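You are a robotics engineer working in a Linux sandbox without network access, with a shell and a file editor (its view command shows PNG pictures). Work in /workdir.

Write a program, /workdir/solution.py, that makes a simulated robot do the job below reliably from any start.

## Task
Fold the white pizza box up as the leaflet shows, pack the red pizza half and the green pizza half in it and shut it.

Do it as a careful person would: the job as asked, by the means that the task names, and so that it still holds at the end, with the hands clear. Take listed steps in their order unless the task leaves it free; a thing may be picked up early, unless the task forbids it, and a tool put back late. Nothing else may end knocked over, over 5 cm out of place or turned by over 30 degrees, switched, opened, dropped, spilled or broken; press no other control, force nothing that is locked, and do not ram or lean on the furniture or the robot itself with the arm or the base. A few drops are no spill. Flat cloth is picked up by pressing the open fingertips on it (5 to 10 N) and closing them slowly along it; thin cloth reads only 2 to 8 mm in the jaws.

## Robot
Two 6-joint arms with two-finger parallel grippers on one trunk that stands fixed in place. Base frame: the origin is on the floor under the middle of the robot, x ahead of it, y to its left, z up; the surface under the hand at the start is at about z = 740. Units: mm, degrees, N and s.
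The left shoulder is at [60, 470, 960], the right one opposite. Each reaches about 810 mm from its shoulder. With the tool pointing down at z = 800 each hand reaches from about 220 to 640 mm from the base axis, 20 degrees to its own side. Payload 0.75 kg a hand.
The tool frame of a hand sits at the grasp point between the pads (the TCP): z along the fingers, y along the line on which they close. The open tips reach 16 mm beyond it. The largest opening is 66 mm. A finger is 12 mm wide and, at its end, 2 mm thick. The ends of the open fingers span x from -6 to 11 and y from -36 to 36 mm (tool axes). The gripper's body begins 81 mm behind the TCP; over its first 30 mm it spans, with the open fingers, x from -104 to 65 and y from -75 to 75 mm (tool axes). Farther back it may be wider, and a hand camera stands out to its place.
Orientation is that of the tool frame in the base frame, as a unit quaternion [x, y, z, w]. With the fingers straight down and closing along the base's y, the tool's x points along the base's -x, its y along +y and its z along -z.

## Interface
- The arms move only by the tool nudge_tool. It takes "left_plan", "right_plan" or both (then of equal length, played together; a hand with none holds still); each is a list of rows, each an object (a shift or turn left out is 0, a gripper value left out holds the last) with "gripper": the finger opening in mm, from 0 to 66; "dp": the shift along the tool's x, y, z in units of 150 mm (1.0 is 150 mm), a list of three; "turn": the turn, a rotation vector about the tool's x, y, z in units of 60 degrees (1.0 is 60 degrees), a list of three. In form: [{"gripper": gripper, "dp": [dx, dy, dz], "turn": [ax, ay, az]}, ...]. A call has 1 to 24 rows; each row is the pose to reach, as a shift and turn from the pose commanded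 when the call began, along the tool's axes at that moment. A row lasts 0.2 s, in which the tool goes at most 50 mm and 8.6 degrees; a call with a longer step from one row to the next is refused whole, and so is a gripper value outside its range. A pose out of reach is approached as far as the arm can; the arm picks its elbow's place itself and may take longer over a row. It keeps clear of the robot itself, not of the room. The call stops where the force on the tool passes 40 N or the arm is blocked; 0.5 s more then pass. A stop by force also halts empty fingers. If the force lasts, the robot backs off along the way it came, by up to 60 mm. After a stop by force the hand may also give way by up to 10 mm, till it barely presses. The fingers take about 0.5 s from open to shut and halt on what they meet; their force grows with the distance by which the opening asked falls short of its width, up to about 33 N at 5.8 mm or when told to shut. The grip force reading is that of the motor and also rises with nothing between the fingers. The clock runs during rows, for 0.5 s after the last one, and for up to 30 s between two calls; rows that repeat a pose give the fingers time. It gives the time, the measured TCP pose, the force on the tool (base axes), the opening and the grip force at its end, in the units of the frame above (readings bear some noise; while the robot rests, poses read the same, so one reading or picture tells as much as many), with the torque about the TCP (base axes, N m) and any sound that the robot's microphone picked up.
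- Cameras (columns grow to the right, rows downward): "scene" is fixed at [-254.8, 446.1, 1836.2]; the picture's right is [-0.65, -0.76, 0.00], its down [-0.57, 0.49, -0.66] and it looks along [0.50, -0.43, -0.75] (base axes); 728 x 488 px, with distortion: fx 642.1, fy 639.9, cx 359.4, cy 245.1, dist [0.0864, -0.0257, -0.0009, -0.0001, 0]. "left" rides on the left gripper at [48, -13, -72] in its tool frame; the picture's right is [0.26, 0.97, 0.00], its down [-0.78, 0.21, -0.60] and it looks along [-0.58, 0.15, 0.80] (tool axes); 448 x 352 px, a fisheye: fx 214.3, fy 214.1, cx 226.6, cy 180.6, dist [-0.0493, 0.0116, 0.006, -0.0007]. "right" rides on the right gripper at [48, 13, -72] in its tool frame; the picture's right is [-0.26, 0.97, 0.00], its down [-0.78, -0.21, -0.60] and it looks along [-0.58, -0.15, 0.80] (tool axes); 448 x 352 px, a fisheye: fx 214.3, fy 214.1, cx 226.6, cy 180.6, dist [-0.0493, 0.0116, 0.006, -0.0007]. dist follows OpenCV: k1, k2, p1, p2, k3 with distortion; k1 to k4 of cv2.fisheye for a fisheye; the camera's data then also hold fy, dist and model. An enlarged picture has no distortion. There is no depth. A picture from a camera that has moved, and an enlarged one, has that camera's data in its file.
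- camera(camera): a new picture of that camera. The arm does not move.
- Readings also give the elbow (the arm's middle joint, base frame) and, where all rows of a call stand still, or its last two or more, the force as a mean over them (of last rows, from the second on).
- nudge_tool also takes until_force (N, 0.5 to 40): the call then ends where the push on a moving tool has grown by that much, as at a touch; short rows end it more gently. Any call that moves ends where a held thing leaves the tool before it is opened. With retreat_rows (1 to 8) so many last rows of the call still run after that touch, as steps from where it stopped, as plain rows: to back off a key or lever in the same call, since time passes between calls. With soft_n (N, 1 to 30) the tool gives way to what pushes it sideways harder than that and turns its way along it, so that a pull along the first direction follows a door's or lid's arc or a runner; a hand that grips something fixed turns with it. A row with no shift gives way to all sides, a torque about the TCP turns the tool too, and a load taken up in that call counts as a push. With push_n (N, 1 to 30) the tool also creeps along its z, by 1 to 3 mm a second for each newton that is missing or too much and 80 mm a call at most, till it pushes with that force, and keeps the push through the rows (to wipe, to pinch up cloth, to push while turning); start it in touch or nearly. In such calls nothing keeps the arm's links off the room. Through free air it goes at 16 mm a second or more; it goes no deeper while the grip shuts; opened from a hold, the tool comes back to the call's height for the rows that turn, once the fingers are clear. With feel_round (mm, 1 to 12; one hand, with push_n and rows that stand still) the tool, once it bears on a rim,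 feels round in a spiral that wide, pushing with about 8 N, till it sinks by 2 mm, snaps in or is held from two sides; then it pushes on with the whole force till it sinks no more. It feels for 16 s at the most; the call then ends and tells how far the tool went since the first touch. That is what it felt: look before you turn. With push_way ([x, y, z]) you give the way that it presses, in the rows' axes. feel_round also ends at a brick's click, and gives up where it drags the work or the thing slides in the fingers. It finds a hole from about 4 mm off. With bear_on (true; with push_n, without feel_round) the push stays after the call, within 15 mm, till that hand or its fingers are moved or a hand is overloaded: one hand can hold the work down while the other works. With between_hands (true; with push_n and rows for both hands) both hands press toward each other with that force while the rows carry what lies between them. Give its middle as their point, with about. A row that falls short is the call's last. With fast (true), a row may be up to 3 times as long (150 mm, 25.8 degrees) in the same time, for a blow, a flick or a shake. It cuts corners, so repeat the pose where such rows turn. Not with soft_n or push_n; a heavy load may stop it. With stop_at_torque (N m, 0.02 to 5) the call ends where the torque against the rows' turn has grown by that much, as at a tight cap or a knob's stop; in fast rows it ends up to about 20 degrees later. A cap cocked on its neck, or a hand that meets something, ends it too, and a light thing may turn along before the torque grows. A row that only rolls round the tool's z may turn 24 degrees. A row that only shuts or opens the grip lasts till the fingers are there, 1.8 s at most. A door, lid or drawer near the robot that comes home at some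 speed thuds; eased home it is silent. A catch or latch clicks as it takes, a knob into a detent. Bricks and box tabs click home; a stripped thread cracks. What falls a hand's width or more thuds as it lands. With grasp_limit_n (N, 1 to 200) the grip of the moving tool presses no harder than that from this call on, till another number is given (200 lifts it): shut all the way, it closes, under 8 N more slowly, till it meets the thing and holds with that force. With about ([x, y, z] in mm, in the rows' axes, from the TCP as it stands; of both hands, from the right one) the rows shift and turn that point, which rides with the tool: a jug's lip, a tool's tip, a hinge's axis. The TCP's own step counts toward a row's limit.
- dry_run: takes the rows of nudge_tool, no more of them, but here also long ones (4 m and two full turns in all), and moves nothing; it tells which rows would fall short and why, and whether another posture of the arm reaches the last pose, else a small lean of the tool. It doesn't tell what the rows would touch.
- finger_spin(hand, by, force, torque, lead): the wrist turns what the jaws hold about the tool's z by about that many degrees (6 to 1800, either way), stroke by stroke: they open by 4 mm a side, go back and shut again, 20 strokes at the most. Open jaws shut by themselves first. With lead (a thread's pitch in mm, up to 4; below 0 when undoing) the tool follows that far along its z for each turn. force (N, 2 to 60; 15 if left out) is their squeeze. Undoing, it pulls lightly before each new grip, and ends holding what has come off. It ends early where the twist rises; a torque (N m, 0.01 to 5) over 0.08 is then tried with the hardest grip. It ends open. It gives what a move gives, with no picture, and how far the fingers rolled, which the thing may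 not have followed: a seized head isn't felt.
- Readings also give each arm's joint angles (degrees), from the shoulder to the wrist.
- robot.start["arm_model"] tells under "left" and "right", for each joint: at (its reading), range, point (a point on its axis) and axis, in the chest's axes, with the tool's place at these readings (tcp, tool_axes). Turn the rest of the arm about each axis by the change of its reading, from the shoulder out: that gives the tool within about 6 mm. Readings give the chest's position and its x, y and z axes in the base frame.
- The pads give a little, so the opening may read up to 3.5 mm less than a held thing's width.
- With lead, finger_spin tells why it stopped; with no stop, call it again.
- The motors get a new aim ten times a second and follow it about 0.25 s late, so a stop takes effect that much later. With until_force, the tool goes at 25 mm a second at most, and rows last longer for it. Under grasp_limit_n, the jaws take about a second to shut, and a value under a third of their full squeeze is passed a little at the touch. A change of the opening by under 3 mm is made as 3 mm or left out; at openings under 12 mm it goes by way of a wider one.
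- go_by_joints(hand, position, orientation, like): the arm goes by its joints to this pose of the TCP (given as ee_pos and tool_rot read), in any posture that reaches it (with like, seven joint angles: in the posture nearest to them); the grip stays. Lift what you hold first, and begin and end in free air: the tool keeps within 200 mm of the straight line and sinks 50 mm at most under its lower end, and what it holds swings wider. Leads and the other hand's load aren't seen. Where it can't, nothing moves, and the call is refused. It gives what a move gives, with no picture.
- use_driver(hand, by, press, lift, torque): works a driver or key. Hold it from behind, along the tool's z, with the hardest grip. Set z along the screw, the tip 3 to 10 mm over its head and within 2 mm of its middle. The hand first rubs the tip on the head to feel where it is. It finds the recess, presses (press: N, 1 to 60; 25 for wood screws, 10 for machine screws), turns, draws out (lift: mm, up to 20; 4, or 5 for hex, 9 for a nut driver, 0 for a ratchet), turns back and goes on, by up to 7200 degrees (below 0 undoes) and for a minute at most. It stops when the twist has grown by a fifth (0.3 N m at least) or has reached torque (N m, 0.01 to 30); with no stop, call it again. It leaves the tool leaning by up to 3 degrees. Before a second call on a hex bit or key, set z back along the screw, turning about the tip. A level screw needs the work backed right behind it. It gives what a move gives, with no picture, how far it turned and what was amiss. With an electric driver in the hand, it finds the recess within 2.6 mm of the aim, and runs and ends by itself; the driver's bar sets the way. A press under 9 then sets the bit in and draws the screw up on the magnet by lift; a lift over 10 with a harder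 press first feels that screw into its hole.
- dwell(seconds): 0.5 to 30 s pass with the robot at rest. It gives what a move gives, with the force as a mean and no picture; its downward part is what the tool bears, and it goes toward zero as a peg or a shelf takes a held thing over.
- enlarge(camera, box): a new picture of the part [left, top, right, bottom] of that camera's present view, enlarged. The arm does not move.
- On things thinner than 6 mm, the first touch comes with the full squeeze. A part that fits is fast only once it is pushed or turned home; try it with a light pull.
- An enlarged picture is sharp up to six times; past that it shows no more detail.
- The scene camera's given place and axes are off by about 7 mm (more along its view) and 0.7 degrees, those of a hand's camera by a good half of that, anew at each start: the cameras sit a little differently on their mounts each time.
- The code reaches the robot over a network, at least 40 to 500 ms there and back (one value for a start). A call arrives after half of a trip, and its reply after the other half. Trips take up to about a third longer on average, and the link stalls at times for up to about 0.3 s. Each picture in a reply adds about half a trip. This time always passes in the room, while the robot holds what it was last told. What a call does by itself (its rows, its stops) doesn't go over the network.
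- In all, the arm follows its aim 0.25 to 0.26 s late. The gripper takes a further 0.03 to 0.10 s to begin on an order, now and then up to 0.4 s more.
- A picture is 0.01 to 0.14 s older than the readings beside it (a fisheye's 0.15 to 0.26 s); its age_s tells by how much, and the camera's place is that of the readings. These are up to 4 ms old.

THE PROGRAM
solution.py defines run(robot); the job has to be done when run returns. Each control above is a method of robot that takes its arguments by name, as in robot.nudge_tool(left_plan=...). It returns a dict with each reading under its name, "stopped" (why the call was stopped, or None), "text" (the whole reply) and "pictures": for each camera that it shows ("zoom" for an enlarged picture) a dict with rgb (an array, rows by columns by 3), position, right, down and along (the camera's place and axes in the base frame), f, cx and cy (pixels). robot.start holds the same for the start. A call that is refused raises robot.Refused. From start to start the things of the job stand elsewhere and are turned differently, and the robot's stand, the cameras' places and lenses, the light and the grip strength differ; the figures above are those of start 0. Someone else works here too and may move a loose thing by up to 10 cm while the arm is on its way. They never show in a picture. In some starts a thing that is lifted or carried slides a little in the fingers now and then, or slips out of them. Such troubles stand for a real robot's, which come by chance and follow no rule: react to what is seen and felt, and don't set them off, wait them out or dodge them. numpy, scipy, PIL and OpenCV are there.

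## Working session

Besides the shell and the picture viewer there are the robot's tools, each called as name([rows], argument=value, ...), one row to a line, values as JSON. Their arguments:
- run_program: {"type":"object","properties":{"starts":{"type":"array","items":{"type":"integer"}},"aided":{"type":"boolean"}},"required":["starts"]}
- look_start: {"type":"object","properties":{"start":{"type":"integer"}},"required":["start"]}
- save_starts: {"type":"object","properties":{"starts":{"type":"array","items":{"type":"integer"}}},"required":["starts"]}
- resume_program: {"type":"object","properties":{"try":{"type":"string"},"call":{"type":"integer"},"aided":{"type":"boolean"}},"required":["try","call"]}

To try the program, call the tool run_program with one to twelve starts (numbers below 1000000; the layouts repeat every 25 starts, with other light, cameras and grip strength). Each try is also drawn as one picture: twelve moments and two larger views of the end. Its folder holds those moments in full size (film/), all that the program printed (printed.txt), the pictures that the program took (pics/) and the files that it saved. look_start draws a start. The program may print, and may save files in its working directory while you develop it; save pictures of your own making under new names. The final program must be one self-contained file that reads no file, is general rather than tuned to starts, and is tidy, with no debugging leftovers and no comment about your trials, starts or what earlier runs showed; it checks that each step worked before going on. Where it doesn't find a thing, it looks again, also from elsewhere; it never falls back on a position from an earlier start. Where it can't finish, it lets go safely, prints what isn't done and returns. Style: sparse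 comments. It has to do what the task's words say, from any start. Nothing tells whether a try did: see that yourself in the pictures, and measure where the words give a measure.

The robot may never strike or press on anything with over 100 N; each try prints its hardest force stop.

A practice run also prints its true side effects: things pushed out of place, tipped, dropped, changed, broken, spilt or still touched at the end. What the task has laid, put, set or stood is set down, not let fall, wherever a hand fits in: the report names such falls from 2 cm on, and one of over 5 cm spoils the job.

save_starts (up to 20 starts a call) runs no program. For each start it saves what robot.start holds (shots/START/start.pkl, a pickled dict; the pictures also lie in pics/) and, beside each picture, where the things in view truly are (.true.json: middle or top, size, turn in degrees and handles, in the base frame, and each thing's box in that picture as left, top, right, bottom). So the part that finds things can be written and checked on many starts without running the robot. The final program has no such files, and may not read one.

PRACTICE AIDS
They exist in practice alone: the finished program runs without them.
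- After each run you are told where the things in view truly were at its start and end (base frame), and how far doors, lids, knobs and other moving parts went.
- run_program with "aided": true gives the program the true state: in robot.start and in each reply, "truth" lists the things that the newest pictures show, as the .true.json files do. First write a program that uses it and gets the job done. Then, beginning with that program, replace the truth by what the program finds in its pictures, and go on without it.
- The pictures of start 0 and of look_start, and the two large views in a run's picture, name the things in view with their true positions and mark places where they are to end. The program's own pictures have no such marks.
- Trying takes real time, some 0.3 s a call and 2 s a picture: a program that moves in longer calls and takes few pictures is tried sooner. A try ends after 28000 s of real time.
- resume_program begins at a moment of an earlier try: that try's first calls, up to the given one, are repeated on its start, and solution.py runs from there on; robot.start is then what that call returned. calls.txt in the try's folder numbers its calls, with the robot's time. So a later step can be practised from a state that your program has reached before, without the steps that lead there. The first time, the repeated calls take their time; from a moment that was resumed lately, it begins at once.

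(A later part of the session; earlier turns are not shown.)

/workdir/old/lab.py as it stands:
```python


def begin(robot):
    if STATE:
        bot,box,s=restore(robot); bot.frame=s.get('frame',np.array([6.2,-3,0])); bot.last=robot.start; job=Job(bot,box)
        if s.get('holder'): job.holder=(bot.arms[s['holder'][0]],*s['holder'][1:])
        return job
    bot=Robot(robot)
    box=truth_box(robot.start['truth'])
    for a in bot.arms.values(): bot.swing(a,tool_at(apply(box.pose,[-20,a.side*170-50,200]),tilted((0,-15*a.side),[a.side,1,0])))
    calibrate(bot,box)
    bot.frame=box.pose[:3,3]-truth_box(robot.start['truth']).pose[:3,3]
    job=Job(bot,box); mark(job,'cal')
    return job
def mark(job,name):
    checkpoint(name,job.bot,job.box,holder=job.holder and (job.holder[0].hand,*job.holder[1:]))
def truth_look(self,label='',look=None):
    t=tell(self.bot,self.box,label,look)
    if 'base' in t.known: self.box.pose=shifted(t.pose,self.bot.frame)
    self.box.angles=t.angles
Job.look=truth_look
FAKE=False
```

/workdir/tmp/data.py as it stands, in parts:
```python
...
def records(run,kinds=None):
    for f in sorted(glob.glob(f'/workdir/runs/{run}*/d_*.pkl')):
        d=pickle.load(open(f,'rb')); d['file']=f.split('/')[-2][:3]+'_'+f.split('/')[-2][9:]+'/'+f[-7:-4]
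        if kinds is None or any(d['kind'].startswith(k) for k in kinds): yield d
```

```bash
cd /workdir && cat dev/hands.py dev/pack.py
```

```text
# ---------------------------------------------------------------- handling card
def facing(box, lean, x):
    """Tool axes with the fingers leaning by these angles toward the box's X and Y, and the tool's x along about x."""
    z = unit([np.tan(np.radians(lean[0])), np.tan(np.radians(lean[1])), -1])
    return box.pose[:3, :3] @ frame(z, np.cross(z, [*x, 0]))


def tip_at(point, R, finger=0.0):
    """The tool's pose with the lowest corner of the shut tips, or of one finger's inner face, at a point."""
    corners = block((-1.4, 8.2), [finger] if finger else (-2, 2), [16.5]) @ R.T
    weights = np.exp(-corners[:, 2] * 2)
    low = weights @ corners / weights.sum()
    return pose(point - [low[0], low[1], corners[:, 2].min()], R)


def lifted(arm, T, height):
    """A pose raised to a height, and drawn in toward the shoulder if the arm is too short for that."""
    T = shifted(T, UP * max(0.0, TABLE + height - apply(T, TIP)[2]))
    while not arm.spans(T):
        T = shifted(T, 5 * unit((arm.points[1] - T[:3, 3]) * [1, 1, 0]))
    return T


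def crossing(arm, A, B):
    """Poses from A to B that roll the hand the way its wrist allows."""
    home = np.arctan2(*(arm.points[0] - B[:3, 3])[1::-1])
    rolls = [(np.arctan2(T[0, 1], -T[1, 1]) - home + np.pi) % (2 * np.pi) - np.pi for T in (A, B)]
    poses = []
    for t in (.25, .5, .75):
        roll, between = home + (1 - t) * rolls[0] + t * rolls[1], (1 - t) * A + t * B
        poses.append(lifted(arm, tool_at(apply(between, TIP), frame(between[:3, 2], [np.sin(roll), -np.cos(roll), 0])), 0))
    return poses + [B]


class Crease:
    """A place on a crease: where its panel's outer face lies at each angle."""

    def __init__(self, box, name, along=0.0):
        parent, (x, y), (u, v), _ = PANELS[name]
        T, self.name = box.panels()[parent], name
        self.origin = apply(T, [x if u else along, y if v else along, 0])
        self.flat, self.inside = T[:3, :3] @ [u, v, 0], T[:3, 2]

    def out(self, angle):
        return cosd(angle) * self.flat + sind(angle) * self.inside

    def at(self, angle, radius, off=0.0):
        return self.origin + radius * self.out(angle) - (CARD / 2 + off) * self.out(angle + 90)

    def outer(self, R, width):
        """Where along the tool's y the finger is that stands farther out on the flat panel."""
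        return np.sign(R[:, 1] @ self.flat) * width / 2


class Hands(Eyes):
    """The ways in which the two hands work on card."""

    holder = None

    def hover(self, targets, grip=None, height=75.0):
        """Takes hands up and across till they stand over their poses, clear of the box."""
        height = max(height, self.box.points()[:, 2].max() - TABLE + 25)
        rise = max(TABLE + height - apply(arm.goal, TIP)[2] for arm in targets)
        if rise > 0:
            self.bot.move({arm: lifted(arm, shifted(arm.goal, rise * UP * (arm.goal[2, 3] < TABLE + 120)), height) for arm in targets})
        self.bot.move({arm: crossing(arm, arm.goal, lifted(arm, T, height)) for arm, T in targets.items()}, grip, rest=1)

    def pin(self, worker, start, width, spot, lean, force=20.0, height=CARD):
        """Pins the box down with one hand's shut fingertips and brings the other hand to its start."""
        holder = self.bot.other(worker)
        T = tip_at(self.at(*spot, height), facing(self.box, lean, (0, -holder.side)))
        self.hover({holder: T, worker: start}, {holder: 0, worker: width})
        self.confirm(holder, worker)
        self.bot.reach({holder: shifted(T, 10 * UP)})
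        self.holder = holder, T, force
        self.bot.move({holder: [T, (T, -force * UP)]}, step=5)
        self.bot.reach({worker: start}, rest=1)
        self.confirm(worker)

    def release(self):
        arm, T, _ = self.holder
        self.holder = None
        self.bot.move({arm: [T, shifted(T, 12 * UP)]}, step=8)

    def work(self, arm, path, **options):
        """A move of one hand while the other pins the box and takes up half of the push."""
        path = [p if isinstance(p, tuple) else (p, np.zeros(3)) for p in path]
        holder, T, force = self.holder
        self.bot.move({arm: path, holder: [(T, -.5 * push * [1, 1, 0] - force * UP) for _, push in path]}, **options)

    def scoop(self, arm, crease, length, R, push=16.0, upto=31):
        """Lifts a flat panel's edge by friction till its crease keeps a bend. Tells whether the finger kept the edge."""
        out, finger, edge = crease.flat, crease.outer(R, arm.width), crease.at(0, length)

        def beside(x, z):
            return tip_at(edge + x * out + z * UP, R, finger)

        def where():
            return (apply(arm.true, TIP + [0, finger, 0]) - edge) @ np.c_[out, UP]

        self.bot.reach({arm: beside(4, 12)}, within=2)
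        self.work(arm, [beside(4, 0), (beside(4, 0), -6 * UP), (beside(-2, 0), -7 * out - 7 * UP),
                        (beside(-1, 0), -push * out - 7 * UP)], step=5)
        before, risen = where(), 0
        path = [(beside(-1, 0), -push * out - UP)]
        for angle in range(4, 65, 4):
            path.append((beside(length * (cosd(angle) - 1) - 1, length * sind(angle)), -push * out + 2 * UP))
            if angle < 24 or angle % 8:
                continue
            self.work(arm, path, step=2)
            path, (x, z) = [], where()
            if before[0] - x - length + np.sqrt(max(length ** 2 - z ** 2, 0)) > 7:
                break
            risen = np.degrees(np.arcsin(min(1, (z - before[1]) / length)))
            if risen > upto:
                break
        self.work(arm, [beside(0, z), beside(10, z)])
        return risen > upto - 7

    def turn_up(self, arm, crease, length, R, start, upto, width):
        """Gets behind a panel's raised edge, turns it over its crease and holds it there till the fold has set."""
        out = crease.flat

        def behind(angle, opening):
            depth = np.interp(angle, (35, 65), (min(10, length * sind(start)), 10))
            point = crease.at(angle, length) - depth * crease.out(max(angle, 80))
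            push = 4 * crease.out(angle + 90) - max(0, 16 - angle / 4.5) * crease.out(angle)
            return tip_at(point, R, crease.outer(R, opening)), push

        outside, touch = (tip_at(crease.at(0, r), R, crease.outer(R, 66)) for r in (length + 5, length * cosd(start)))
        self.bot.reach({arm: shifted(outside, 8 * UP)}, within=2)
        if start < 45:
            self.work(arm, [outside, (outside, -5 * UP), (touch, -8 * out - 5 * UP), (touch, -14 * out - 3 * UP)], step=5)
        self.work(arm, [behind(a, 66) for a in np.linspace(min(start + 5, 60), 70, 9)], step=4)
        # The opening narrows about the standing tool, so that the working finger never backs off.
        self.work(arm, [(arm.goal, arm.push)], grip={arm: width}, rest=2)
        reached = np.degrees(np.arctan2(length * sind(70) - 10, length * cosd(70) - 33 + width / 2))
        self.work(arm, [behind(a, width) for a in np.linspace(reached + 8, upto, 9)], step=6)
        T, push = behind(upto, width)
        for extra in range(2, 21, 2):
            if gap(arm.true, T)[:3] @ crease.out(upto + 90) < 1 or arm.force[2] > 26:
                break
            self.work(arm, [(T, push + extra * crease.out(upto + 90))], rest=6)
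        self.bot.call('dwell', seconds=5)
        away = shifted(T, (upto < 120) * 25 * out)
        self.work(arm, [away, shifted(away, 10 * UP), shifted(away, 50 * UP)])

    def fold_panel(self, arm, name, along, length, R, upto, width, spot, lean, force):
        """Folds a panel up off the table while the other hand pins its neighbour at a spot."""
        crease, start = Crease(self.box, name, along), self.box.angles[name]
        self.pin(arm, tip_at(crease.at(0, length + 5) + 15 * UP, R, crease.outer(R, 66)), 66, spot, lean, force)
        if start < 10:
            if not any(self.scoop(arm, crease, length, R) for _ in range(3)):
                return
            start = 14
        self.turn_up(arm, Crease(self.box, name, along + 10 * arm.side * (name != 'flap')), length, R, start, upto, width)

    def drag(self, target):
        """Drags the flat blank by the friction of both hands' fingertips."""
        paths = {}
        for arm, y in ((self.left, 90), (self.right, -190)):
            nearest = min(apply(T, [0, y, 0])[0] for T in (self.box.pose, target))
            spot, R = (np.clip(305 - nearest, 0, 60), y, CARD), tilted((5, -20 * arm.side), (arm.side, 0, 0))
            points = [apply(blend(self.box.pose, target, t), spot) for t in np.linspace(0, 1, 5)]
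            poses = [tip_at(point, R) for point in points]
            push = 4 * unit(points[-1] - points[0]) - 10 * UP
            paths[arm] = [poses[0], (poses[0], -10 * UP)] + [(T, push) for T in poses]
        self.hover({arm: path[0] for arm, path in paths.items()}, dict.fromkeys(paths, 0))
        self.confirm(self.left, self.right)
        self.bot.reach({arm: shifted(path[0], 10 * UP) for arm, path in paths.items()})
        self.bot.move(paths, step=8, rest=1)
        for _ in range(3):
            lags = {arm: (apply(arm.goal, TIP) - arm.tip) * [1, 1, 0] for arm in paths}
            if max(map(np.linalg.norm, lags.values())) < 2:
                break
            self.bot.move({arm: (arm.goal, arm.push + np.clip(.6 * lag, -3, 3)) for arm, lag in lags.items()}, rest=1)
        self.bot.move({arm: [(arm.goal, -10 * UP), arm.goal, shifted(arm.goal, 15 * UP)] for arm in paths}, step=8)

    def carry(self, target):
        """Takes the box by a standing wall and slides it to a new place."""
        arm = self.left
        if self.box.angles['inner'] > 75:
            T = tool_at(self.at(0, 65.5, 22), facing(self.box, (5, -2), (-1, 0)))
        else:
            angle = self.box.angles['sideL']
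            T = tool_at(Crease(self.box, 'sideL').at(angle, 28, -1.5), facing(self.box, (angle - 90, -15), (0, 1)))
        self.hover({arm: T}, {arm: 30})
        self.bot.reach({arm: shifted(T, 45 * UP)}, rest=1)
        self.confirm(arm)
        self.bot.reach({arm: T})
        self.bot.move({arm: T}, {arm: 0}, rest=4)
        T = target @ inv(self.box.pose) @ T
        self.bot.reach({arm: T}, step=10)
        self.bot.move({arm: T}, {arm: 30}, rest=3)


# ---------------------------------------------------------------- packing
CARRY = 57.0                                                        # a carried half's height over the table
SLOT = 35.0                                                         # how far from the box's middle the first half lies
GRIP = 20
STAND = np.array([(182, y, 835) for y in range(-400, 401, 10)])     # the front edge of the robot's stand


def clearance(arm, T, points):
    """How near the hand's body comes to any of the points."""
    local = apply(inv(T), points)
    return min(np.linalg.norm(np.maximum(0, np.maximum(part.min(0) - local, local - part.max(0))), axis=1).min()
               for part in hand_parts(0, arm.side)[2:])


def dip(R):
    """How far the lowest corner of the open fingers lies under the middle between their tips."""
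    return -((block((-1.4, 8.2), (-33, 33), [16.5]) - TIP) @ R.T)[:, 2].min()


class Packing(Hands):
    def packed(self, half):
        """Whether a half lies flat on the base, clear of where the wings and the flap will go."""
        x, y, z = apply(inv(self.box.pose), half.outline()).T
        return abs(x).max() < 66 and y.max() < 57 and y.min() > -67 and z.max() < CARD + 21

    def ways(self, half, placed):
        """Ways for a half to a place in the box, as its poses, by way of various points beside the box."""
        start, end = (shifted(T, (TABLE + CARRY - T[2, 3]) * UP) for T in (half.pose, placed))
        start[2, 3] = max(start[2, 3], half.pose[2, 3] + 10)
        vias = [blend(start, end, .5)] + [pose(self.at(x, y, CARRY), blend(start, end, turned)[:3, :3])
                                          for x in (100, 150) for y in (-15, 15, 45) for turned in (.3, .6, .9)]
        return [[half.pose, start] + [blend(A, B, t) for A, B in ((start, via), (via, end)) for t in (.25, .5, .75, 1)] + [placed]
                for via in vias]

    def plan(self, half, x):
        """The hand, its grip on the half and the half's way, with the hand as upright as its reach allows."""
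        card = self.box.points()[::3]
        obstacles = np.vstack([card, STAND] + [other.outline() for other in self.halves if other is not half])
        tall = card[card[:, 2] > TABLE + CARRY - 4]
        options, styles = [], product(range(0, 43, 3), (6, 10), (0, 8, 16))
        for cost, lean, aside, short in sorted((n + max(0, n - 24) + 2.5 * (a - 6) + s * s / 20, n, a, s) for n, a, s in styles):
            if options and min(option[0] for option in options) < cost + 15:
                break
            for arm, turn in product((self.left, self.right), (0, 180)):
                R = facing(self.box, (-aside, -arm.side * lean), (0, arm.side))
                level = self.box.pose @ small([x, -2, CARD, 0, 0, turn])
                grip = inv(level) @ tool_at(self.at(x, arm.side * (short - lean / 9) - 2, CARD + dip(R)), R)
                # Beside the near wall the hand leans away from it, so that the half comes down on its inner edge.
                tilt = (12 - aside) * (x < 0)
                placed = self.box.pose @ small([x, -2, CARD + 25 * sind(tilt), 0, tilt, 0]) @ small([0, 0, 0, 0, 0, turn])
                if not (arm.spans(half.pose @ grip) and arm.spans(placed @ grip)):
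                    continue
                for way in self.ways(half, placed):
                    if all(arm.spans(T @ grip) for T in way):
                        room = min([clearance(arm, T @ grip, obstacles) for T in way]
                                   + [np.linalg.norm(tall[:, :2] - T[:2, 3], axis=1).min(initial=99) - 50 for T in way[2:-1]])
                        length = sum(np.linalg.norm(gap(A, B)) for A, B in zip(way, way[1:]))
                        options.append((cost + 4 * max(0, 14 - room) + length / 30, arm, grip, way))
        for _, arm, grip, way in sorted(options, key=lambda option: option[0]):
            if arm.follows([T @ grip for T in way]):
                return arm, grip, way

    def plan_nearer(self, half):
        """A slanting grip and a short way that bring a half which lies too far off into better reach."""
        styles = product(range(20, 47, 2), (0, 6, 12), (0, 9, 18), (self.left, self.right))
        for lean, aside, twist, arm in sorted(styles, key=lambda style: np.dot(style[:3], (1, 1.5, 1.5))):
            out = unit((half.pose[:3, 3] - arm.points[1]) * [1, 1, 0])
            axis = half.pose[:3, 1] * np.sign(half.pose[:3, 1] @ out)
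            off = np.degrees(np.arcsin(np.cross(axis, out)[2]))
            turn = rot(UP * np.radians(np.clip(off, -twist, twist)))
            across = np.cross(UP, turn @ axis)
            z = np.tan(np.radians(lean)) * turn @ axis + np.tan(np.radians(aside)) * np.sign(off) * across - UP
            R = frame(z, np.cross(z, -turn @ axis))
            middle = apply(half.pose, [-25, 0, dip(R)]) + 25 * turn @ half.pose[:3, 0] - 5 * axis
            grip = inv(half.pose) @ tool_at(middle, R)
            end = pose(half.pose[:3, 3] - [32, 0, 0], rot(UP * np.radians(np.clip(off, -20, 20))) @ half.pose[:3, :3])
            way = [half.pose, shifted(half.pose, 12 * UP), shifted(end, 12 * UP), end]
            if all(arm.spans(T @ grip) for T in way) and arm.follows([T @ grip for T in way]):
                return arm, grip, way
        raise Failed(f'no hand reaches the {half.name} half')

    def pack(self, half, x):
        arm, grip, way = self.plan(half, x) or self.plan_nearer(half)
        self.hover({self.bot.other(arm): self.lookout(330, -130 * arm.side, 200)[self.bot.other(arm)]})
        self.hover({arm: half.pose @ grip}, {arm: 66})
        self.bot.reach({arm: shifted(half.pose @ grip, 45 * UP)}, rest=1)
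        self.confirm_half(half, arm)
        self.bot.reach({arm: shifted(half.pose @ grip, 20 * UP)})
        self.bot.reach({arm: half.pose @ grip}, step=8)
        self.bot.move({arm: arm.goal}, {arm: 0}, rest=6, grasp_limit_n=GRIP)
        try:
            if not 42 < arm.width < 54:
                raise Retry('the fingers did not close on it')
            self.bot.carrying = True
            self.bot.move({arm: [T @ grip for T in way[1:-1]]}, step=20, rest=1)
            self.confirm_half(half, arm)
            self.bot.reach({arm: shifted(way[-1] @ grip, 18 * UP)}, step=12)
            self.bot.move({arm: [way[-1] @ grip, (way[-1] @ grip, -2 * UP)]}, step=4, rest=1)
        finally:
            self.bot.carrying = False
            self.bot.move({arm: arm.goal}, {arm: min(66, max(arm.width, 48) + 5)}, rest=3, grasp_limit_n=200)
        self.bot.move({arm: shifted(arm.goal, 25 * UP)}, step=6)

    def shift_aside(self, half):
        """Pushes a half toward the far side wall, to make room for the fingers that bring the other."""
        arm, now = self.left, inv(self.box.pose) @ half.pose
        R, behind = facing(self.box, (21, -2), (-1, 0)), 25.0 if now[0, 0] > 0 else 21.0
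        start, end = (tip_at(self.at(x - behind - 9, y, CARD + 4), R) for x, y in ((now[0, 3] - 12, now[1, 3]), (SLOT, -2)))
        self.hover({arm: start}, {arm: 40})
        self.bot.reach({arm: shifted(start, 45 * UP)}, rest=1)
        self.confirm(arm)
        self.bot.reach({arm: start})
        self.bot.reach({arm: end}, step=3)
        self.bot.move({arm: shifted(end, -5 * self.box.pose[:3, 0])})
```

```bash
cd /workdir && cat dev/job.py dev/dbg.py dev/lab.py
```

```text
# ---------------------------------------------------------------- the job
class Job(Packing):
    def __init__(self, robot):
        super().__init__(robot)
        self.overfold = {'side': 158.0, 'fear': 150.0, 'bear': 150.0, 'wing': 156.0, 'flap': 98.0}
        self.tries = Counter()

    def fold_side(self, name, upto):
        sign = 1 if name == 'sideL' else -1
        self.fold_panel(self.left, name, 0, 44.7, facing(self.box, (-5 * sign, -22), (0, 1)), upto, 24,
                        (max(-42 * sign, 288 - self.box.pose[0, 3]), -7), (4 * sign, 31), 21)

    def fold_ear(self, name):
        box, sign = self.box, 1 if name[-1] == 'L' else -1
        arm = self.left if name[0] == 'f' else self.right
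        crease, end, start = Crease(box, name, 88 * sign), arm.side, min(box.angles[name] - 12, 60)
        angles = np.r_[np.linspace(start, 72, 10), np.linspace(88, self.overfold[name[:4]], 7)]
        poses = []
        for a in angles:
            lean = sign * np.interp(a, (45, 90, 150), (-4, 0, 18)), -end * np.interp(a, (0, 90, 150), (4, 22, 25))
            R = facing(box, lean, (0, end))
            finger = (15 if a < 80 else 6) * np.sign(R[:, 1] @ box.pose[:3, 0] * sign)
            poses.append(tool_at(crease.at(a, 45 + 3 * end, 1 + 4 * abs(sind(a))), R, finger))
        self.pin(arm, shifted(poses[0], 42 * UP), 30, (0, -92 if end > 0 else 55), (0, 30 * end))
        self.bot.reach({arm: poses[0]})
        path = [(T, 3 * crease.out(a + 90)) for a, T in zip(angles, poses)]
        self.work(arm, path[:10], step=8)
        self.work(arm, path[10:], grip={arm: 12}, step=8)
        self.bot.call('dwell', seconds=5)
        away = shifted(poses[-3], 25 * crease.out(angles[-3]))
        self.work(arm, [poses[-3], away, shifted(away, 50 * UP)])

    def on_inner(self, front, roll, lean=20, width=66, force=4.0, radius=28):
        """The rear fingertip on the inner wall, when that has been rolled so far over the front wall."""
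        top = min(.72 * roll, 95)
        crease = Crease(self.box.copy(front=front, top=top), 'inner')
        R = facing(self.box, (8, -lean), (-1, 0))
        return tool_at(crease.at(roll - top, radius), R, -width / 2), force * crease.out(roll - top + 90)

    def roll_front(self):
        """Raises the front wall and rolls the inner wall over it, till both stand between the open fingers."""
        box, arm = self.box, self.left
        crease, flat = Crease(box, 'front'), box.angles['front'] + box.angles['top'] + box.angles['inner'] < 12
        R, steep = facing(box, (8, -33), (-1, 0)), facing(box, (12, -5), (-1, 0))
        under = [tip_at(crease.at(0, r) + 2 * UP, R) for r in (105, 90)]
        start = tip_at(crease.at(0, 99) + 15 * UP, steep, 33) if flat else shifted(under[0], 28 * UP)
        self.pin(arm, start, 66 * flat, (0, -30), (-10, 33), 18)
        if flat:
            if not any(self.scoop(arm, Crease(box, 'top'), 50.3, steep, 16, 33) for _ in range(3)):
                raise Retry('the edge did not come up')
            self.bot.move({arm: shifted(under[0], 28 * UP)}, {arm: 0})
        self.bot.reach({arm: under[0]})
        self.work(arm, under[1:] + [self.on_inner(a, 0, 33 - a / 9, 0, 2, 33 - a / 7.5) for a in range(10, 91, 10)], step=8)
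        for width in range(11, 67, 11):
            self.work(arm, [self.on_inner(90, 0, 23, width, 3, 21)], grip={arm: width}, step=3)
        self.work(arm, [self.on_inner(90, roll, 23 - roll / 40, radius=np.interp(roll, (45, 120), (21, 33)))
                        for roll in range(15, 121, 15)], step=6)
        for roll, lean, width, radius in ((120, 14, 56, 33), (125, 9, 47, 36), (135, 6, 41, 41)):
            self.work(arm, [self.on_inner(88, roll, lean, width, 1, radius)], grip={arm: width}, step=3, rest=2)

    def catch_front(self):
        """Does the same for a front wall that has sprung back with the inner wall already curled."""
        box, arm = self.box, self.left

        def behind(angle, radius, lean, width):
            return tool_at(Crease(box, 'front').at(angle, radius), facing(box, (8, -lean), (-1, 0)), width / 2)

        start = tool_at(self.at(0, 126, 8), facing(box, (8, -30), (-1, 0)), 33)
        self.pin(arm, shifted(start, 45 * UP), 66, (0, -45), (-10, 33), 18)
        self.work(arm, [start] + [behind(a, 38, 30, 66) for a in range(20, 91, 10)], step=6)
        for radius, lean, width in ((38, 30, 56), (38, 30, 47), (30, 22, 41), (20, 12, 38)):
            self.work(arm, [behind(89, radius, lean, width)], grip={arm: width}, step=3, rest=2)

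    def fold_front(self):
        box, arm = self.box, self.left
        (self.catch_front if box.angles['top'] + box.angles['inner'] > 65 else self.roll_front)()
        self.work(arm, [self.on_inner(88, 148, 4, 36, 1, 45)], grip={arm: 36}, step=3, rest=2)
        # The tabs drag on the base: squeeze low and lift a little till both walls meet, then push them home.
        R = facing(box, (8, -4), (-1, 0))
        for width, lift in ((27, 0), (0, 3), (0, 6), (0, 9), (0, 12)):
            T = tool_at(self.at(0, 70.5 - (width or arm.width - 3) / 2, 9), R)
            self.work(arm, [(T, lift * UP)], grip={arm: width}, step=3, rest=4)
            if arm.width < 11:
                break
        T = tool_at(self.at(0, 66, 9), R)
        if 6 < arm.width < 13:
            self.work(arm, [(T, -12 * UP), (T, -25 * UP)], step=3, rest=5)
        self.work(arm, [T], rest=1)
        self.work(arm, [T], grip={arm: 26}, rest=3)
        self.work(arm, [shifted(T, 60 * UP)])

    def press_front(self):
        arm = self.left
        T = tip_at(self.at(0, 62, 48), facing(self.box, (5, 0), (0, 1)))
        self.hover({arm: T}, {arm: 0})
        self.confirm(arm)
        self.bot.reach({arm: shifted(T, 10 * UP)})
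        self.bot.move({arm: [T, (T, -24 * UP)]}, step=4, rest=5)
        self.bot.move({arm: T}, step=8)

    def fold_wing(self, name):
        sign = 1 if name == 'wingL' else -1
        self.fold_panel(self.right, name, -182, 36.7, facing(self.box, (-5 * sign, 22), (0, -1)), self.overfold[name[:4]], 12,
                        (max(-38 * sign, 294 - self.box.pose[0, 3]), -170), (8 * sign, -27), 20)

    def fold_flap(self):
        """The flap is folded only to a right angle: its spring is what keeps the lid shut."""
        self.fold_panel(self.right, 'flap', 0, 36.7, facing(self.box, (8, 5), (-1, 0)), self.overfold['flap'], 66,
                        (0, -128), (0, -33), 18)

    def behind_lid(self, back, lid, radius, finger, force=2.0, lean=33):
        crease = Crease(self.box.copy(back=back), 'lid')
        return tool_at(crease.at(lid, radius, 1), facing(self.box, (5, lean), (-1, 0)), finger), force * crease.out(lid + 90)

    def raise_back(self):
        box, arm = self.box, self.right
        R, forward = facing(box, (5, 33), (-1, 0)), box.pose[:3, 1]

        def under_flap(angle):
            return tool_at(Crease(box.copy(back=.65 * angle, lid=.35 * angle), 'flap').at(58, 9), R, -33)

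        self.pin(arm, shifted(under_flap(0), -30 * forward), 66, (0, -8), (0, -28), 18)
        self.work(arm, [shifted(under_flap(0), -4 * forward)] + [(under_flap(a), 7 * forward + UP) for a in range(0, 41, 4)], step=8)
        low = tool_at(self.at(0, -262, 4), R, -33)
        self.work(arm, [shifted(under_flap(25), -6 * forward), shifted(under_flap(12), -14 * forward), low])
        arc = [self.behind_lid(.65 * a, .35 * a, 112, -33) for a in range(10, 111, 10)]
        self.work(arm, [shifted(low, 36 * forward)] + arc, step=12)
        self.bot.call('dwell', seconds=2)
        self.work(arm, [T for T, _ in arc[:2:-1]], step=20)
        self.work(arm, [shifted(arm.goal, -80 * R[:, 2] - 5 * forward)])

    def cupping(self, lid, force=3.0):
        """The open right hand with one fingertip behind the back wall and the other on the lid."""
        lean = np.interp(lid, (63, 90), (33, 24))
        return self.behind_lid(90, lid, (66 * cosd(lean) - 1.5) / sind(lid), 33, force, lean)

    def shut(self):
        box, arm, left = self.box, self.right, self.left
        forward = box.pose[:3, 1]
        arc = [(.65 * a, .35 * a, 112) for a in range(40, 91, 10)] + [(75, 28, 85), (88, 32, 55), (90, 40, 55), (90, 50, 55)]
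        R = facing(box, (5, -25), (-1, 0))
        T = tip_at(self.at(0, 69, 48), facing(box, (5, -35), (-1, 0)))
        start = shifted(self.behind_lid(*arc[0], 33)[0], -50 * forward)
        self.hover({left: T, arm: start}, {left: 0, arm: 66})
        self.confirm(left, arm)
        self.bot.reach({left: shifted(T, 10 * UP), arm: start}, rest=1)
        self.confirm(left)
        self.holder = left, T, 14
        self.bot.move({left: [T, (T, -14 * UP)]}, step=5)
        self.work(arm, [self.behind_lid(*step, 33, 3) for step in arc] + [self.cupping(57)], step=8)
        self.holder = None
        self.bot.move({left: [T, shifted(T, 4 * UP), tool_at(self.at(0, 95, 62), R)]}, step=8)

        def tucking(lid, flap, below, force):
            return tool_at(Crease(box.copy(back=90, lid=lid), 'flap').at(flap, 36.7, 2) - below * UP, R), -force * forward

        self.bot.move({arm: self.cupping(63)}, step=4)
        self.bot.move({left: [tucking(63, flap, -8, (flap - 55) / 10) for flap in (55, 65, 80, 95, 102)]}, step=4)
        for lid, z in ((68, 56), (73, 52), (78, 50), (83, 50)):
            self.bot.move({left: (tool_at(self.at(0, 58, z), R), -4 * forward), arm: self.cupping(lid, 7)}, step=3, rest=1)
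        self.bot.move({left: [shifted(left.goal, 8 * forward + 8 * UP), shifted(left.goal, 35 * forward + 25 * UP)]}, step=8)
        self.bot.move({arm: self.cupping(90, 6)}, step=3, rest=5)
        T = self.cupping(90)[0]
        self.bot.move({arm: [T, shifted(T, 10 * UP - 10 * forward), shifted(T, 60 * UP - 20 * forward)]}, step=6)

    def near_room(self):
        """How far out the box must stand for the hands to work between it and the robot's stand."""
        errors = [0.0]
        for arm, y in ((self.left, 27), (self.right, -30)):
            T = tool_at([272, y, TABLE], tilted((5, -22 * arm.side), (arm.side, 0, 0)))
            rail = apply(T, [0, 0, -90])
            errors.append((rail - apply(inv(arm.error(posture(arm, T))), rail))[0])
        return 367 + max(errors)

    def next_step(self):
        """What is to be done next, how, and between which x and at which y the box has to stand for it."""
        a, x = self.box.angles, self.near_room()
        near, far, anywhere = (x, x + 9), (min(self.board - 150, x), min(self.board - 138, x + 16)), (330, 390)
        if a['inner'] < 75:
            # A side that is folded all the way bends its ears outward, and those need room before the board.
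            if a['sideL'] < 60:
                return 'sideL', partial(self.fold_side, 'sideL', self.overfold['side'] if x + 128 < self.board else 134), far, 27
            for end, span in (('R', near), ('L', far)):
                if a['side' + end] < 87 and max(a['fear' + end], a['bear' + end]) < 45:
                    return 'side' + end, partial(self.fold_side, 'side' + end, self.overfold['side']), span, 27
                for name in ('bear' + end, 'fear' + end):
                    if a[name] < 80:
                        return name, partial(self.fold_ear, name), span, 27
            return 'front', self.fold_front, anywhere, 27
        if a['top'] < 85.5:
            return 'top', self.press_front, anywhere, 27
        if a['back'] < 20:
            for name, span in (('wingL', np.add(far, (-10, 10))), ('wingR', np.add(near, (-8, 4)))):
                if a[name] < 88:
                    return name, partial(self.fold_wing, name), span, 98
            return ('flap', self.fold_flap, anywhere, 98) if a['flap'] < 45 else ('back', self.raise_back, anywhere, 98)
        if a['back'] + a['lid'] < 176:
            red, green = self.halves
            if not self.packed(red):
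                return 'red', partial(self.pack, red, 5), (325, 335), 10
            if self.packed(green):
                return 'lid', self.shut, (315, 350), 10
            if apply(inv(self.box.pose), red.pose[:3, 3])[0] < SLOT - 4:
                return 'aside', partial(self.shift_aside, red), (325, 340), 10
            return 'green', partial(self.pack, green, -37), (325, 340), 10

    def do(self):
        while step := self.next_step():
            name, action, (low, high), y = step
            target = planar((low + high) / 2, y, 0)
            off = abs(gap(self.box.pose, target))
            if off[0] > (high - low) / 2 or off[1] > 12 or off[5] > 4:
                name, action = 'place', partial(self.carry if self.box.angles['sideL'] > 60 else self.drag, target)
            self.tries[name] += 1
            if self.tries[name] > (30 if name == 'place' else 4):
                raise Failed(name)
            self.step(name, action)

    def step(self, name, action):
        try:
            action()
            if self.holder:
                self.release()
        except Retry as reason:
            print(f'{name}: {reason}')
            self.holder = None
        self.look(name)


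import pickle
np.set_printoptions(precision=1, suppress=True, linewidth=220)
SHORT={'lid':'lid','right lid wing':'wingR','left lid wing':'wingL','inner wall':'inner','wall top':'top','lid flap':'flap','front wall':'front','back wall':'back','right back ear':'bearR','left back ear':'bearL','right front ear':'fearR','left front ear':'fearL','left side':'sideL','right side':'sideR'}
def truth_box(tr,box=None):
    box=box.copy() if box else Box(np.eye(4)); box.known=[]
    for x in tr or []:
        if x['name']=='white pizza box':
            box.pose=planar(*x['centre'][:2],x['yaw']-180); box.tilt=x['tilt']; box.z=x['centre'][2]; box.known.append('base')
        elif x['name'][16:] in SHORT and 'now' in x: box.angles[SHORT[x['name'][16:]]]=x['now']; box.known.append(SHORT[x['name'][16:]])
    return box
def overlay(view,box,name,scale=2):
    im=cv2.resize(view.rgb.astype(np.uint8)[...,::-1],None,fx=scale,fy=scale,interpolation=cv2.INTER_CUBIC)
    c,_=cv2.findContours(cv2.resize(view.hidden,None,fx=scale,fy=scale),cv2.RETR_LIST,cv2.CHAIN_APPROX_SIMPLE); cv2.drawContours(im,c,-1,(255,120,0),1)
    own,_,uv,n,faint=box.edges(view)
    for p,f in zip(uv,faint): cv2.circle(im,tuple(int(round(v)) for v in (p+.5)*scale-.5),1,(0,140,255) if f else (0,255,0),-1)
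    if name: cv2.imwrite(name,im)
    return im
import base64
STATE=None
def tell(bot,box,label='',look=None):
    r=bot.call('camera',camera=look) if look else bot.last
    t=truth_box(r.get('truth'),box)
    rel=inv(box.pose)@shifted(t.pose,getattr(bot,'frame',0))
    print(label,'| box',rel[:2,3],'%.0f'%np.degrees(np.arctan2(rel[1,0],rel[0,0])),*(['tilt',t.tilt,'z',t.z] if getattr(t,'tilt',0) else []),' '.join(f'{n}={t.angles[n]:.1f}' for n in HINGES if n in t.known and abs(t.angles[n])>.9 and (abs(t.angles[n]-box.angles[n])>.6 or label[:1]=='!')),
          *([f'| {a.hand[0]} {apply(inv(box.pose),a.tip)} F{(box.pose[:3,:3].T@a.force).round()} w{a.width:.0f}' for a in bot.arms.values()] if label[-1:]=='+' else []),bot.heard)
    bot.heard=''
    return t
from scipy.optimize import nnls
def hull_gap(A,B):
    if (np.maximum(A.min(0)-B.max(0),B.min(0)-A.max(0))>60).any(): return 60.
    D=(A[:,None]-B).reshape(-1,3)
    w,r=nnls(np.vstack([D.T,np.full(len(D),1e3)]),np.r_[0,0,0,1e3])
    return float(np.linalg.norm(D.T@w/w.sum()))
PARTS=['f+','f-','rail','cam','body','dummy']
def hands_gap(TL,wl,TR,wr):
    return min((hull_gap(apply(TL,a),apply(TR,b)),PARTS[i],PARTS[j]) for i,a in enumerate(hand_parts(wl,1)) for j,b in enumerate(hand_parts(wr,-1)))
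PLATFORM=block((-200,182),(-700,700),(790,835))
def slabs(box):
    P=box.panels()
    return {n:apply(P[n],[(x,y,z) for x,y in PANELS[n][3] for z in (-1.5,1.5)]) for n in NAMES}
def surround(T,w,side,box=None,fingers=False):
    """Smallest gap of the hand's body to platform, table and (if given) box panels."""
    out=[]
    for i,h in enumerate(hand_parts(w,side)):
        h=apply(T,h); out.append((hull_gap(h,PLATFORM),PARTS[i],'platform'))
        if i>1 or h[:,2].min()<TABLE-3: out.append((h[:,2].min()-TABLE,PARTS[i],'table'))
        if box and (i>1 or fingers): out+=[(hull_gap(h,s),PARTS[i],n) for n,s in slabs(box).items()]
    return min(out)


FAKE=False; USE_TRUTH=True; TRACE=(); PEEK=None; STOP=None
def snap(job,view): 
    return dict(data={k:v for k,v in view.data.items()},pose=view.pose,hidden=view.hidden,slack=view.slack)
def merge_truth(job,reply):
    for x in reply.get('truth') or []: job.truth[x['name']]=x
def true_state(job):
    t=truth_box(list(job.truth.values()),job.tbox)
    if 'base' not in t.known:
        for n,p in (('back',(0,-69,1.5)),('front',(0,69,1.5))):
            x=[v for k,v in job.truth.items() if SHORT.get(k[16:])==n]
    job.tbox=t
    box=Box(shifted(t.pose,job.bot.frame),t.angles)
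    halves={}
    for n in ('red','green'):
        x=job.truth.get(n+' pizza half') 
        if x: job.thalves[n]=pose(np.array(x['centre'])-8*UP+job.bot.frame,rot(UP*np.radians(x['yaw']))); job.ttilt[n]=x['tilt']
    job.truth={}
    return box
_hand_view=hand_view
JOB=[]
def hand_view(bot,arm,*a,**k):
    v=_hand_view(bot,arm,*a,**k)
    if JOB: merge_truth(JOB[0],bot.last); JOB[0].shots.append(snap(JOB[0],v))
    return v
def record(job,kind,before):
    box=true_state(job); job.count+=1
    pickle.dump(dict(kind=kind,views=job.shots,before=before,truth=(box.pose,box.angles),halves=dict(job.thalves),clock=job.bot.clock),open('d_%03d.pkl'%job.count,'wb'))
    job.shots=[]
    return box
def state(job):
    return dict(box=(job.box.pose.copy(),dict(job.box.angles)),halves=[(h.name,h.pose) for h in getattr(job,'halves',[])],board=getattr(job,'board',None))
def save(job,name):
    pickle.dump(dict(clock=job.bot.clock,calls=job.bot.calls,arms={h:a.__dict__ for h,a in job.bot.arms.items()},frame=job.bot.frame,thalves=job.thalves,tbox=(job.tbox.pose,job.tbox.angles),count=job.count,**state(job)),open(f'ck_{name}.pkl','wb'))
import traceback,atexit
LOG=[]
def where():
    return '<'.join(f'{f.name}:{f.lineno}' for f in traceback.extract_stack()[::-1] if f.filename=='solution.py' and f.name not in('where','call','reach','work','move','play','step','do','run','<genexpr>'))[:50]
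_play=Robot.play
def play(self,rows,grip,options):
    try: _play(self,rows,grip,options)
    finally: note(self,rows)
def note(self,rows):
    LOG[-1]['arms']={a.hand:dict(q=a.q,aimq=a.solve(a.aim,a.q)[0],sag=a.sag(a.q)-a.bias,bias=a.bias,tip=a.tip,goal=apply(a.goal,TIP),push=a.push,force=a.force,width=a.width,true=a.true) for a in rows}
    if JOB: LOG[-1]['box']=JOB[0].box.pose; LOG[-1]['frame']=self.frame
Robot.play=play
def dump(): pickle.dump(LOG,open('log.pkl','wb'))
_call=Robot.call
def call(self,name,**k):
    self.calls=getattr(self,'calls',0)+1
    r=_call(self,name,**k); self.clock=r.get('clock',getattr(self,'clock',0))
    if r.get('stopped'): print('   stop',self.calls,where(),r['stopped'][11:66])
    LOG.append(dict(n=self.calls,name=name,now=JOB[0].now if JOB else '',where=where(),text=r['text'],rows=max([len(v) for n,v in k.items() if n[-4:]=='plan'] or [0])))
    if JOB and r.get('truth') and hasattr(JOB[0],'tbox'):
        t=truth_box(r['truth'],JOB[0].tbox); LOG[-1]['truth']=(shifted(t.pose,self.frame),{k:t.angles[k] for k in t.known if k!='base'})
    if r.get('heard'): print('   heard:',r['heard'])
    if JOB and JOB[0].now in TRACE and name=='nudge_tool':
        if PEEK:
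            self.calls+=1; self.last=_call(self,'camera',camera=PEEK)
            print('     ',*[f"{x['name'][:3]} {apply(inv(JOB[0].box.pose),np.array(x['centre'])+self.frame)} {x['yaw']:.0f} t{x['tilt']:.0f}" for x in self.last['truth'] if 'half' in x['name'] and 'goal' not in x['name']],end='')
        tell(self,JOB[0].box,'   +')
    return r
Robot.call=call
_step=Job.step
def step(job,name,action):
    job.now=name
    _step(job,name,action)
    if name==STOP: raise SystemExit
Job.step=step
def show(box,prev):
    return '%.0f %.0f %.0f '%(*box.pose[:2,3],np.degrees(np.arctan2(box.pose[1,0],box.pose[0,0])))+' '.join(f'{n}={v:.0f}' for n,v in box.angles.items() if abs(v-prev[n])>1.5)
def truth_look(job,name=''):
    before=state(job); job.shots=[]
    job.overview()
    job.box=record(job,name,before)
    job.halves=[Half(n,job.thalves[n]) for n in ('red','green')]
    print(job.count,name,'|',show(job.box,before['box'][1]),*([gap(job.box.pose,h.pose)[[0,1,2,5]] for h in job.halves] if name in('red','green','aside','lid') else []))
    save(job,job.count); dump()
def truth_confirm(job,*arms):
    job.shots=[]; before=state(job)
    for a in arms[-2:]:
        if isinstance(a,Arm): hand_view(job.bot,a)
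    record(job,'confirm '+job.now,before)
def begin(robot):
    job=Job.__new__(Job); job.truth={}; job.shots=[]; job.thalves={}; job.ttilt={}; job.count=0; job.now=''
    if STATE:
        s=pickle.loads(base64.b64decode(STATE)); start=robot.start
        class Bot(Robot):
            def __init__(self,robot):
                self.robot,self.heard,self.carrying,self.astray,self.arms=robot,'',False,False,{}
                for h in HANDS:
                    a=self.arms[h]=Arm.__new__(Arm); a.__dict__=s['arms'][h]
                self.left,self.right=self.arms.values(); self.frame,self.calls,self.clock=s['frame'],s['calls'],s['clock']
        old=globals()['Robot']; globals()['Robot']=Bot; job.__init__(robot); globals()['Robot']=old
        job.box,job.tbox,job.thalves,job.count,job.board=Box(*s['box']),Box(*s['tbox']),s['thalves'],s['count'],s['board']
        job.halves=[Half(*h) for h in s['halves']]; JOB[:]=[job]
        return job
    job.__init__(robot); bot=job.bot; JOB[:]=[job]; bot.frame=np.zeros(3); merge_truth(job,robot.start); job.tbox=Box(np.eye(4))
    job.box=Box(np.eye(4))
    for a,T in job.lookout(350,-20,330).items(): bot.swing(a,T)
    for a in bot.arms.values(): hand_view(bot,a,slack=(15,4))
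    job.box=record(job,'survey',state(job)); start=job.box.pose.copy()
    calibrate(bot,job.box)
    record(job,'cal',state(job))
    bot.frame=job.box.pose[:3,3]-start[:3,3]
    r,g=(job.thalves[n][:3,3] for n in ('red','green')); d=unit(r-g)
    job.board=(r[0]+g[0])/2-58*abs(d[1])-90*abs(d[0])+bot.frame[0]
    job.look('start'); print('near %.0f board %.0f'%(job.near_room(),job.board))
    return job
def run(robot):
    if USE_TRUTH: Job.look,Job.confirm,Job.confirm_half=truth_look,truth_confirm,truth_confirm
    job=begin(robot)
    try: job.do()
    except SystemExit: pass
    except Failed as e: print('FAILED',e)
    finally: dump()
    print('!',show(job.box,dict.fromkeys(HINGES,0)))
```

```bash
cd /workdir && cat tmp/data.py tmp/t_look.py tmp/show.py tmp/lib.py; ls runs | tail -30; ls shots/0 shots/0/pics; cat shots/0/pics/000_scene.true.json | head -c 2500
```

```text
"""Offline access to recorded looks."""
import sys,pickle,glob,time,types
g={}; exec(compile(''.join(open(f'/workdir/dev/{n}.py').read() for n in 'head model arm vision find pizza cal eyes hands pack job dbg'.split()),'sol','exec'),g); globals().update({k:v for k,v in g.items() if k[:2]!='__'})
def views_of(d):
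    out=[]
    for s in d['views']:
        v=View(s['data'],None,s['slack']); v.pose,v.hidden=s['pose'].copy(),s['hidden']; out.append(v)
    return out
def records(run,kinds=None):
    for f in sorted(glob.glob(f'/workdir/runs/{run}*/d_*.pkl')):
        d=pickle.load(open(f,'rb')); d['file']=f.split('/')[-2][:3]+'_'+f.split('/')[-2][9:]+'/'+f[-7:-4]
        if kinds is None or any(d['kind'].startswith(k) for k in kinds): yield d
import sys; sys.path.insert(0,'/workdir/tmp')
from data import *
from multiprocessing import Pool
def expect(b,k,t):
    b=b.copy(); a=b.angles
    if k=='place': b.pose=t.pose@small([4,-3,0,0,0,2])
    elif k[:4]=='side': a.update({k:94,'fear'+k[-1]:-39,'bear'+k[-1]:-39})
    elif k=='front': a.update(front=90,top=80,inner=100,sideL=90,sideR=90,fearL=90,fearR=90)
    elif k=='top': a.update(top=90,inner=90)
    elif k=='flap': a[k]=55
    elif k=='back': a.update(back=41,lid=4)
    elif k=='lid': a.update(back=87,lid=95,flap=84)
    elif k in a: a[k]=91
    return b
def one(d):
    t=Box(*d['truth']); before=Box(*d['before']['box']); t0=time.time()
    r=read_box([expect(before,d['kind'],t),before],views_of(d),d['kind']); e=gap(t.pose,r.box.pose)[[0,1,5]]
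    bad={h:f'{t.angles[h]:.0f}>{r.box.angles[h]:.0f}' for h in HINGES if abs(r.box.angles[h]-t.angles[h])>(3 if h==d['kind'] else 5)}
    return bad or abs(e).max()>4 or r.fit.share()[0]<.6, f"{d['file']} {d['kind']} moved {gap(before.pose,t.pose)[[0,1,5]].round()} err {e} share {r.fit.share()[0]:.2f} {time.time()-t0:.0f}s "+' '.join(f'{k}:{v}' for k,v in bad.items())
if __name__=='__main__':
    D=[d for run in sys.argv[1:] for d in records(run) if not(d['kind'].split()[0] in('confirm','survey','cal','start') or (d['kind']=='place' and int(d['file'][-3:])%8))]
    R=Pool(2).map(one,D,1); print(len(R),'looks'); print(*[s for b,s in R if b],sep='\n')
import sys; sys.path.insert(0,'/workdir/tmp')
from data import *
run,ns=sys.argv[1],[int(a) for a in sys.argv[2:] if a.isdigit()]
ims=[]
for d in records(run):
    if int(d['file'][-3:]) in ns:
        for v in views_of(d):
            im=overlay(v,Box(*d['truth']),None,1) if '-o' in sys.argv else np.ascontiguousarray(v.rgb.astype(np.uint8)[...,::-1])
            cv2.putText(im,d['file'][-3:]+d['kind'],(5,15),0,.5,(0,255,255),1); ims.append(im)
while len(ims)%4: ims.append(ims[0]*0)
cv2.imwrite('/workdir/tmp/m.png',np.vstack([np.hstack(ims[i:i+4]) for i in range(0,len(ims),4)]))
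import sys,pickle,glob,json,time
def load(*parts):
    g={}
    exec(''.join(open(f'/workdir/dev/{n}.py').read() for n in parts),g); return g
043_start9
044_start9
045_start9
046_start9
047_start9
048_start9
049_start9
050_start5
051_start5
052_start5
053_start5
054_start103
054_start108
054_start110
054_start119
054_start122
054_start124
055_start108
056_start103
057_start103
058_start108
059_start108
060_start108
061_start103
061_start110
061_start119
061_start122
062_start103
063_start103
064_start103
shots/0:
pics
start.pkl

shots/0/pics:
000_left.json
000_left.png
000_left.true.json
000_right.json
000_right.png
000_right.true.json
000_scene.json
000_scene.png
000_scene.true.json
{"time_s": 0.0, "things": [{"name": "white pizza box", "centre": [352.0, 75.0, 741.0], "size": [153.0, 138.0, 3.0], "yaw": 160.0, "tilt": 0, "foot_top_z": [740.0, 743.0], "box": [262, 302, 351, 384]}, {"name": "red pizza half", "centre": [593.0, -29.0, 756.0], "size": [50.0, 99.0, 16.0], "yaw": 91.0, "tilt": 0, "foot_top_z": [748.0, 764.0], "box": [262, 224, 299, 257]}, {"name": "white pizza box inside", "top": [351.0, 73.0, 743.0], "size": [126.0, 101.0], "yaw": 160.0}, {"name": "green pizza half", "centre": [594.0, -119.0, 756.0], "size": [50.0, 99.0, 16.0], "yaw": -89.0, "tilt": 0, "foot_top_z": [748.0, 764.0], "box": [286, 212, 321, 243]}, {"name": "white pizza box wall top", "centre": [393.0, 185.0, 741.0], "moves": "turns", "axis": [0.94, -0.35, 0.0], "pivot": [392.0, 182.0, 741.0], "now": -0.0, "shut_open": [90.0, 0.0], "box": [238, 329, 259, 392]}, {"name": "white pizza box inner wall", "centre": [402.0, 209.0, 741.0], "handles": [[407.0, 222.0, 741.0]], "moves": "turns", "axis": [0.94, -0.35, 0.0], "pivot": [394.0, 188.0, 741.0], "now": 0.0, "shut_open": [90.0, 0.0], "box": [217, 330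, 256, 398]}, {"name": "white pizza box front wall", "centre": [384.0, 161.0, 741.0], "moves": "turns", "axis": [0.94, -0.35, 0.0], "pivot": [376.0, 139.0, 741.0], "now": -0.0, "shut_open": [90.0, 0.0], "box": [239, 322, 282, 393]}, {"name": "white pizza box right front ear", "centre": [292.0, 198.0, 741.0], "handles": [[304.0, 217.0, 741.0]], "moves": "turns", "axis": [0.94, -0.35, 0.0], "pivot": [281.0, 171.0, 741.0], "now": -0.0, "shut_open": [90.0, 0.0], "box": [254, 385, 290, 410]}, {"name": "white pizza box right side", "centre": [259.0, 109.0, 741.0], "moves": "turns", "axis": [0.35, 0.94, 0.0], "pivot": [280.0, 101.0, 741.0], "now": -0.0, "shut_open": [90.0, 0.0], "box": [284, 363, 356, 404]}, {"name": "white pizza box left front ear", "centre": [478.0, 128.0, 741.0], "handles": [[477.0, 152.0, 741.0]], "moves": "turns", "axis": [0.94, -0.35, 0.0], "pivot": [468.0, 101.0, 741.0], "now": -0.0, "shut_open": [90.0, 0.0], "box": [232, 305, 263, 328]}, {"name": "white pizza box left side", "centre": [445.0, 40.0, 741.0], "moves": "turns", "axis": [-0.35, -0.94, 0.0], "pivot": [424.0, 48.0, 741.0], "now": -0.0, "shut_open": [90.0, 0.0], "box": [258, 287, 325, 321]}, {"name": "white pizza box back wall", "centre": [320.0, -11.0, 741.0], "moves": "turns", "axis": [-0.94, 0.35, 0.0], "pivot": [328.0, 10.0, 741.0], "now": -0.0, "shut_open": [90.0, 0.0], "box": [327, 296,
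```

View /workdir/start0/pics/000_scene.png

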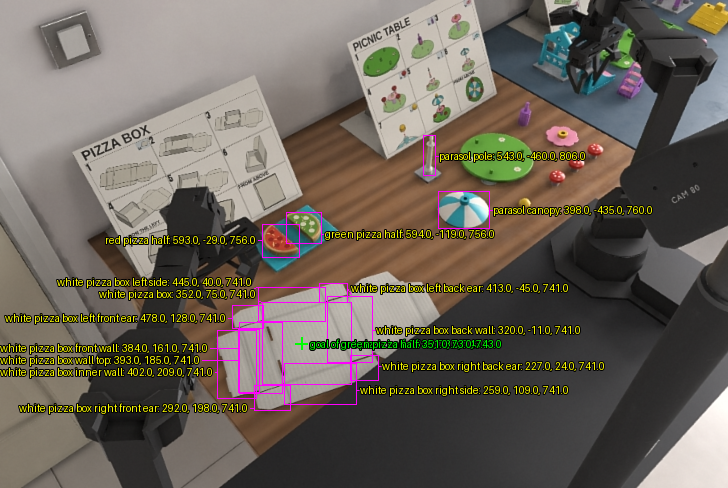

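```bash
cd /workdir && cat > tmp/a.py <<'E'
import sys; sys.path.insert(0,'/workdir/tmp')
from data import *
for run in ('053','054_start124','061_start122','061_start110'):
    print(run,[(d['file'][-3:],d['kind'],len(d['views'])) for d in records(run) if any(k in d['kind'] for k in ('red','green','aside','lid','survey'))])
E
python3 tmp/a.py
```

```text
053 [('051', 'confirm red', 1), ('052', 'confirm red', 1), ('053', 'red', 2), ('054', 'confirm aside', 1), ('055', 'aside', 2), ('056', 'confirm green', 1), ('057', 'confirm green', 1), ('058', 'green', 2), ('059', 'confirm lid', 2), ('060', 'confirm lid', 1), ('061', 'lid', 2)]
054_start124 [('001', 'survey', 2), ('053', 'confirm red', 1), ('054', 'confirm red', 1), ('055', 'red', 2), ('056', 'confirm aside', 1), ('057', 'aside', 2), ('058', 'confirm green', 1), ('059', 'confirm green', 1), ('060', 'green', 2), ('061', 'confirm lid', 2), ('062', 'confirm lid', 1), ('063', 'lid', 2)]
061_start122 [('001', 'survey', 2), ('078', 'confirm red', 1), ('079', 'confirm red', 1), ('080', 'red', 2), ('081', 'confirm aside', 1), ('082', 'aside', 2), ('083', 'confirm green', 1), ('084', 'confirm green', 1), ('085', 'green', 2), ('086', 'confirm lid', 2), ('087', 'confirm lid', 1), ('088', 'lid', 2)]
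061_start110 [('001', 'survey', 2), ('051', 'confirm red', 1), ('052', 'confirm red', 1), ('053', 'red', 2), ('054', 'confirm aside', 1), ('055', 'aside', 2), ('056', 'confirm green', 1), ('057', 'green', 2), ('058', 'green', 2), ('059', 'green', 2), ('060', 'green', 2)]
```

```bash
cd /workdir && python3 tmp/show.py 061_start122 78 79 80 81 83 84 85 86 88
```

```text
(no output)
```

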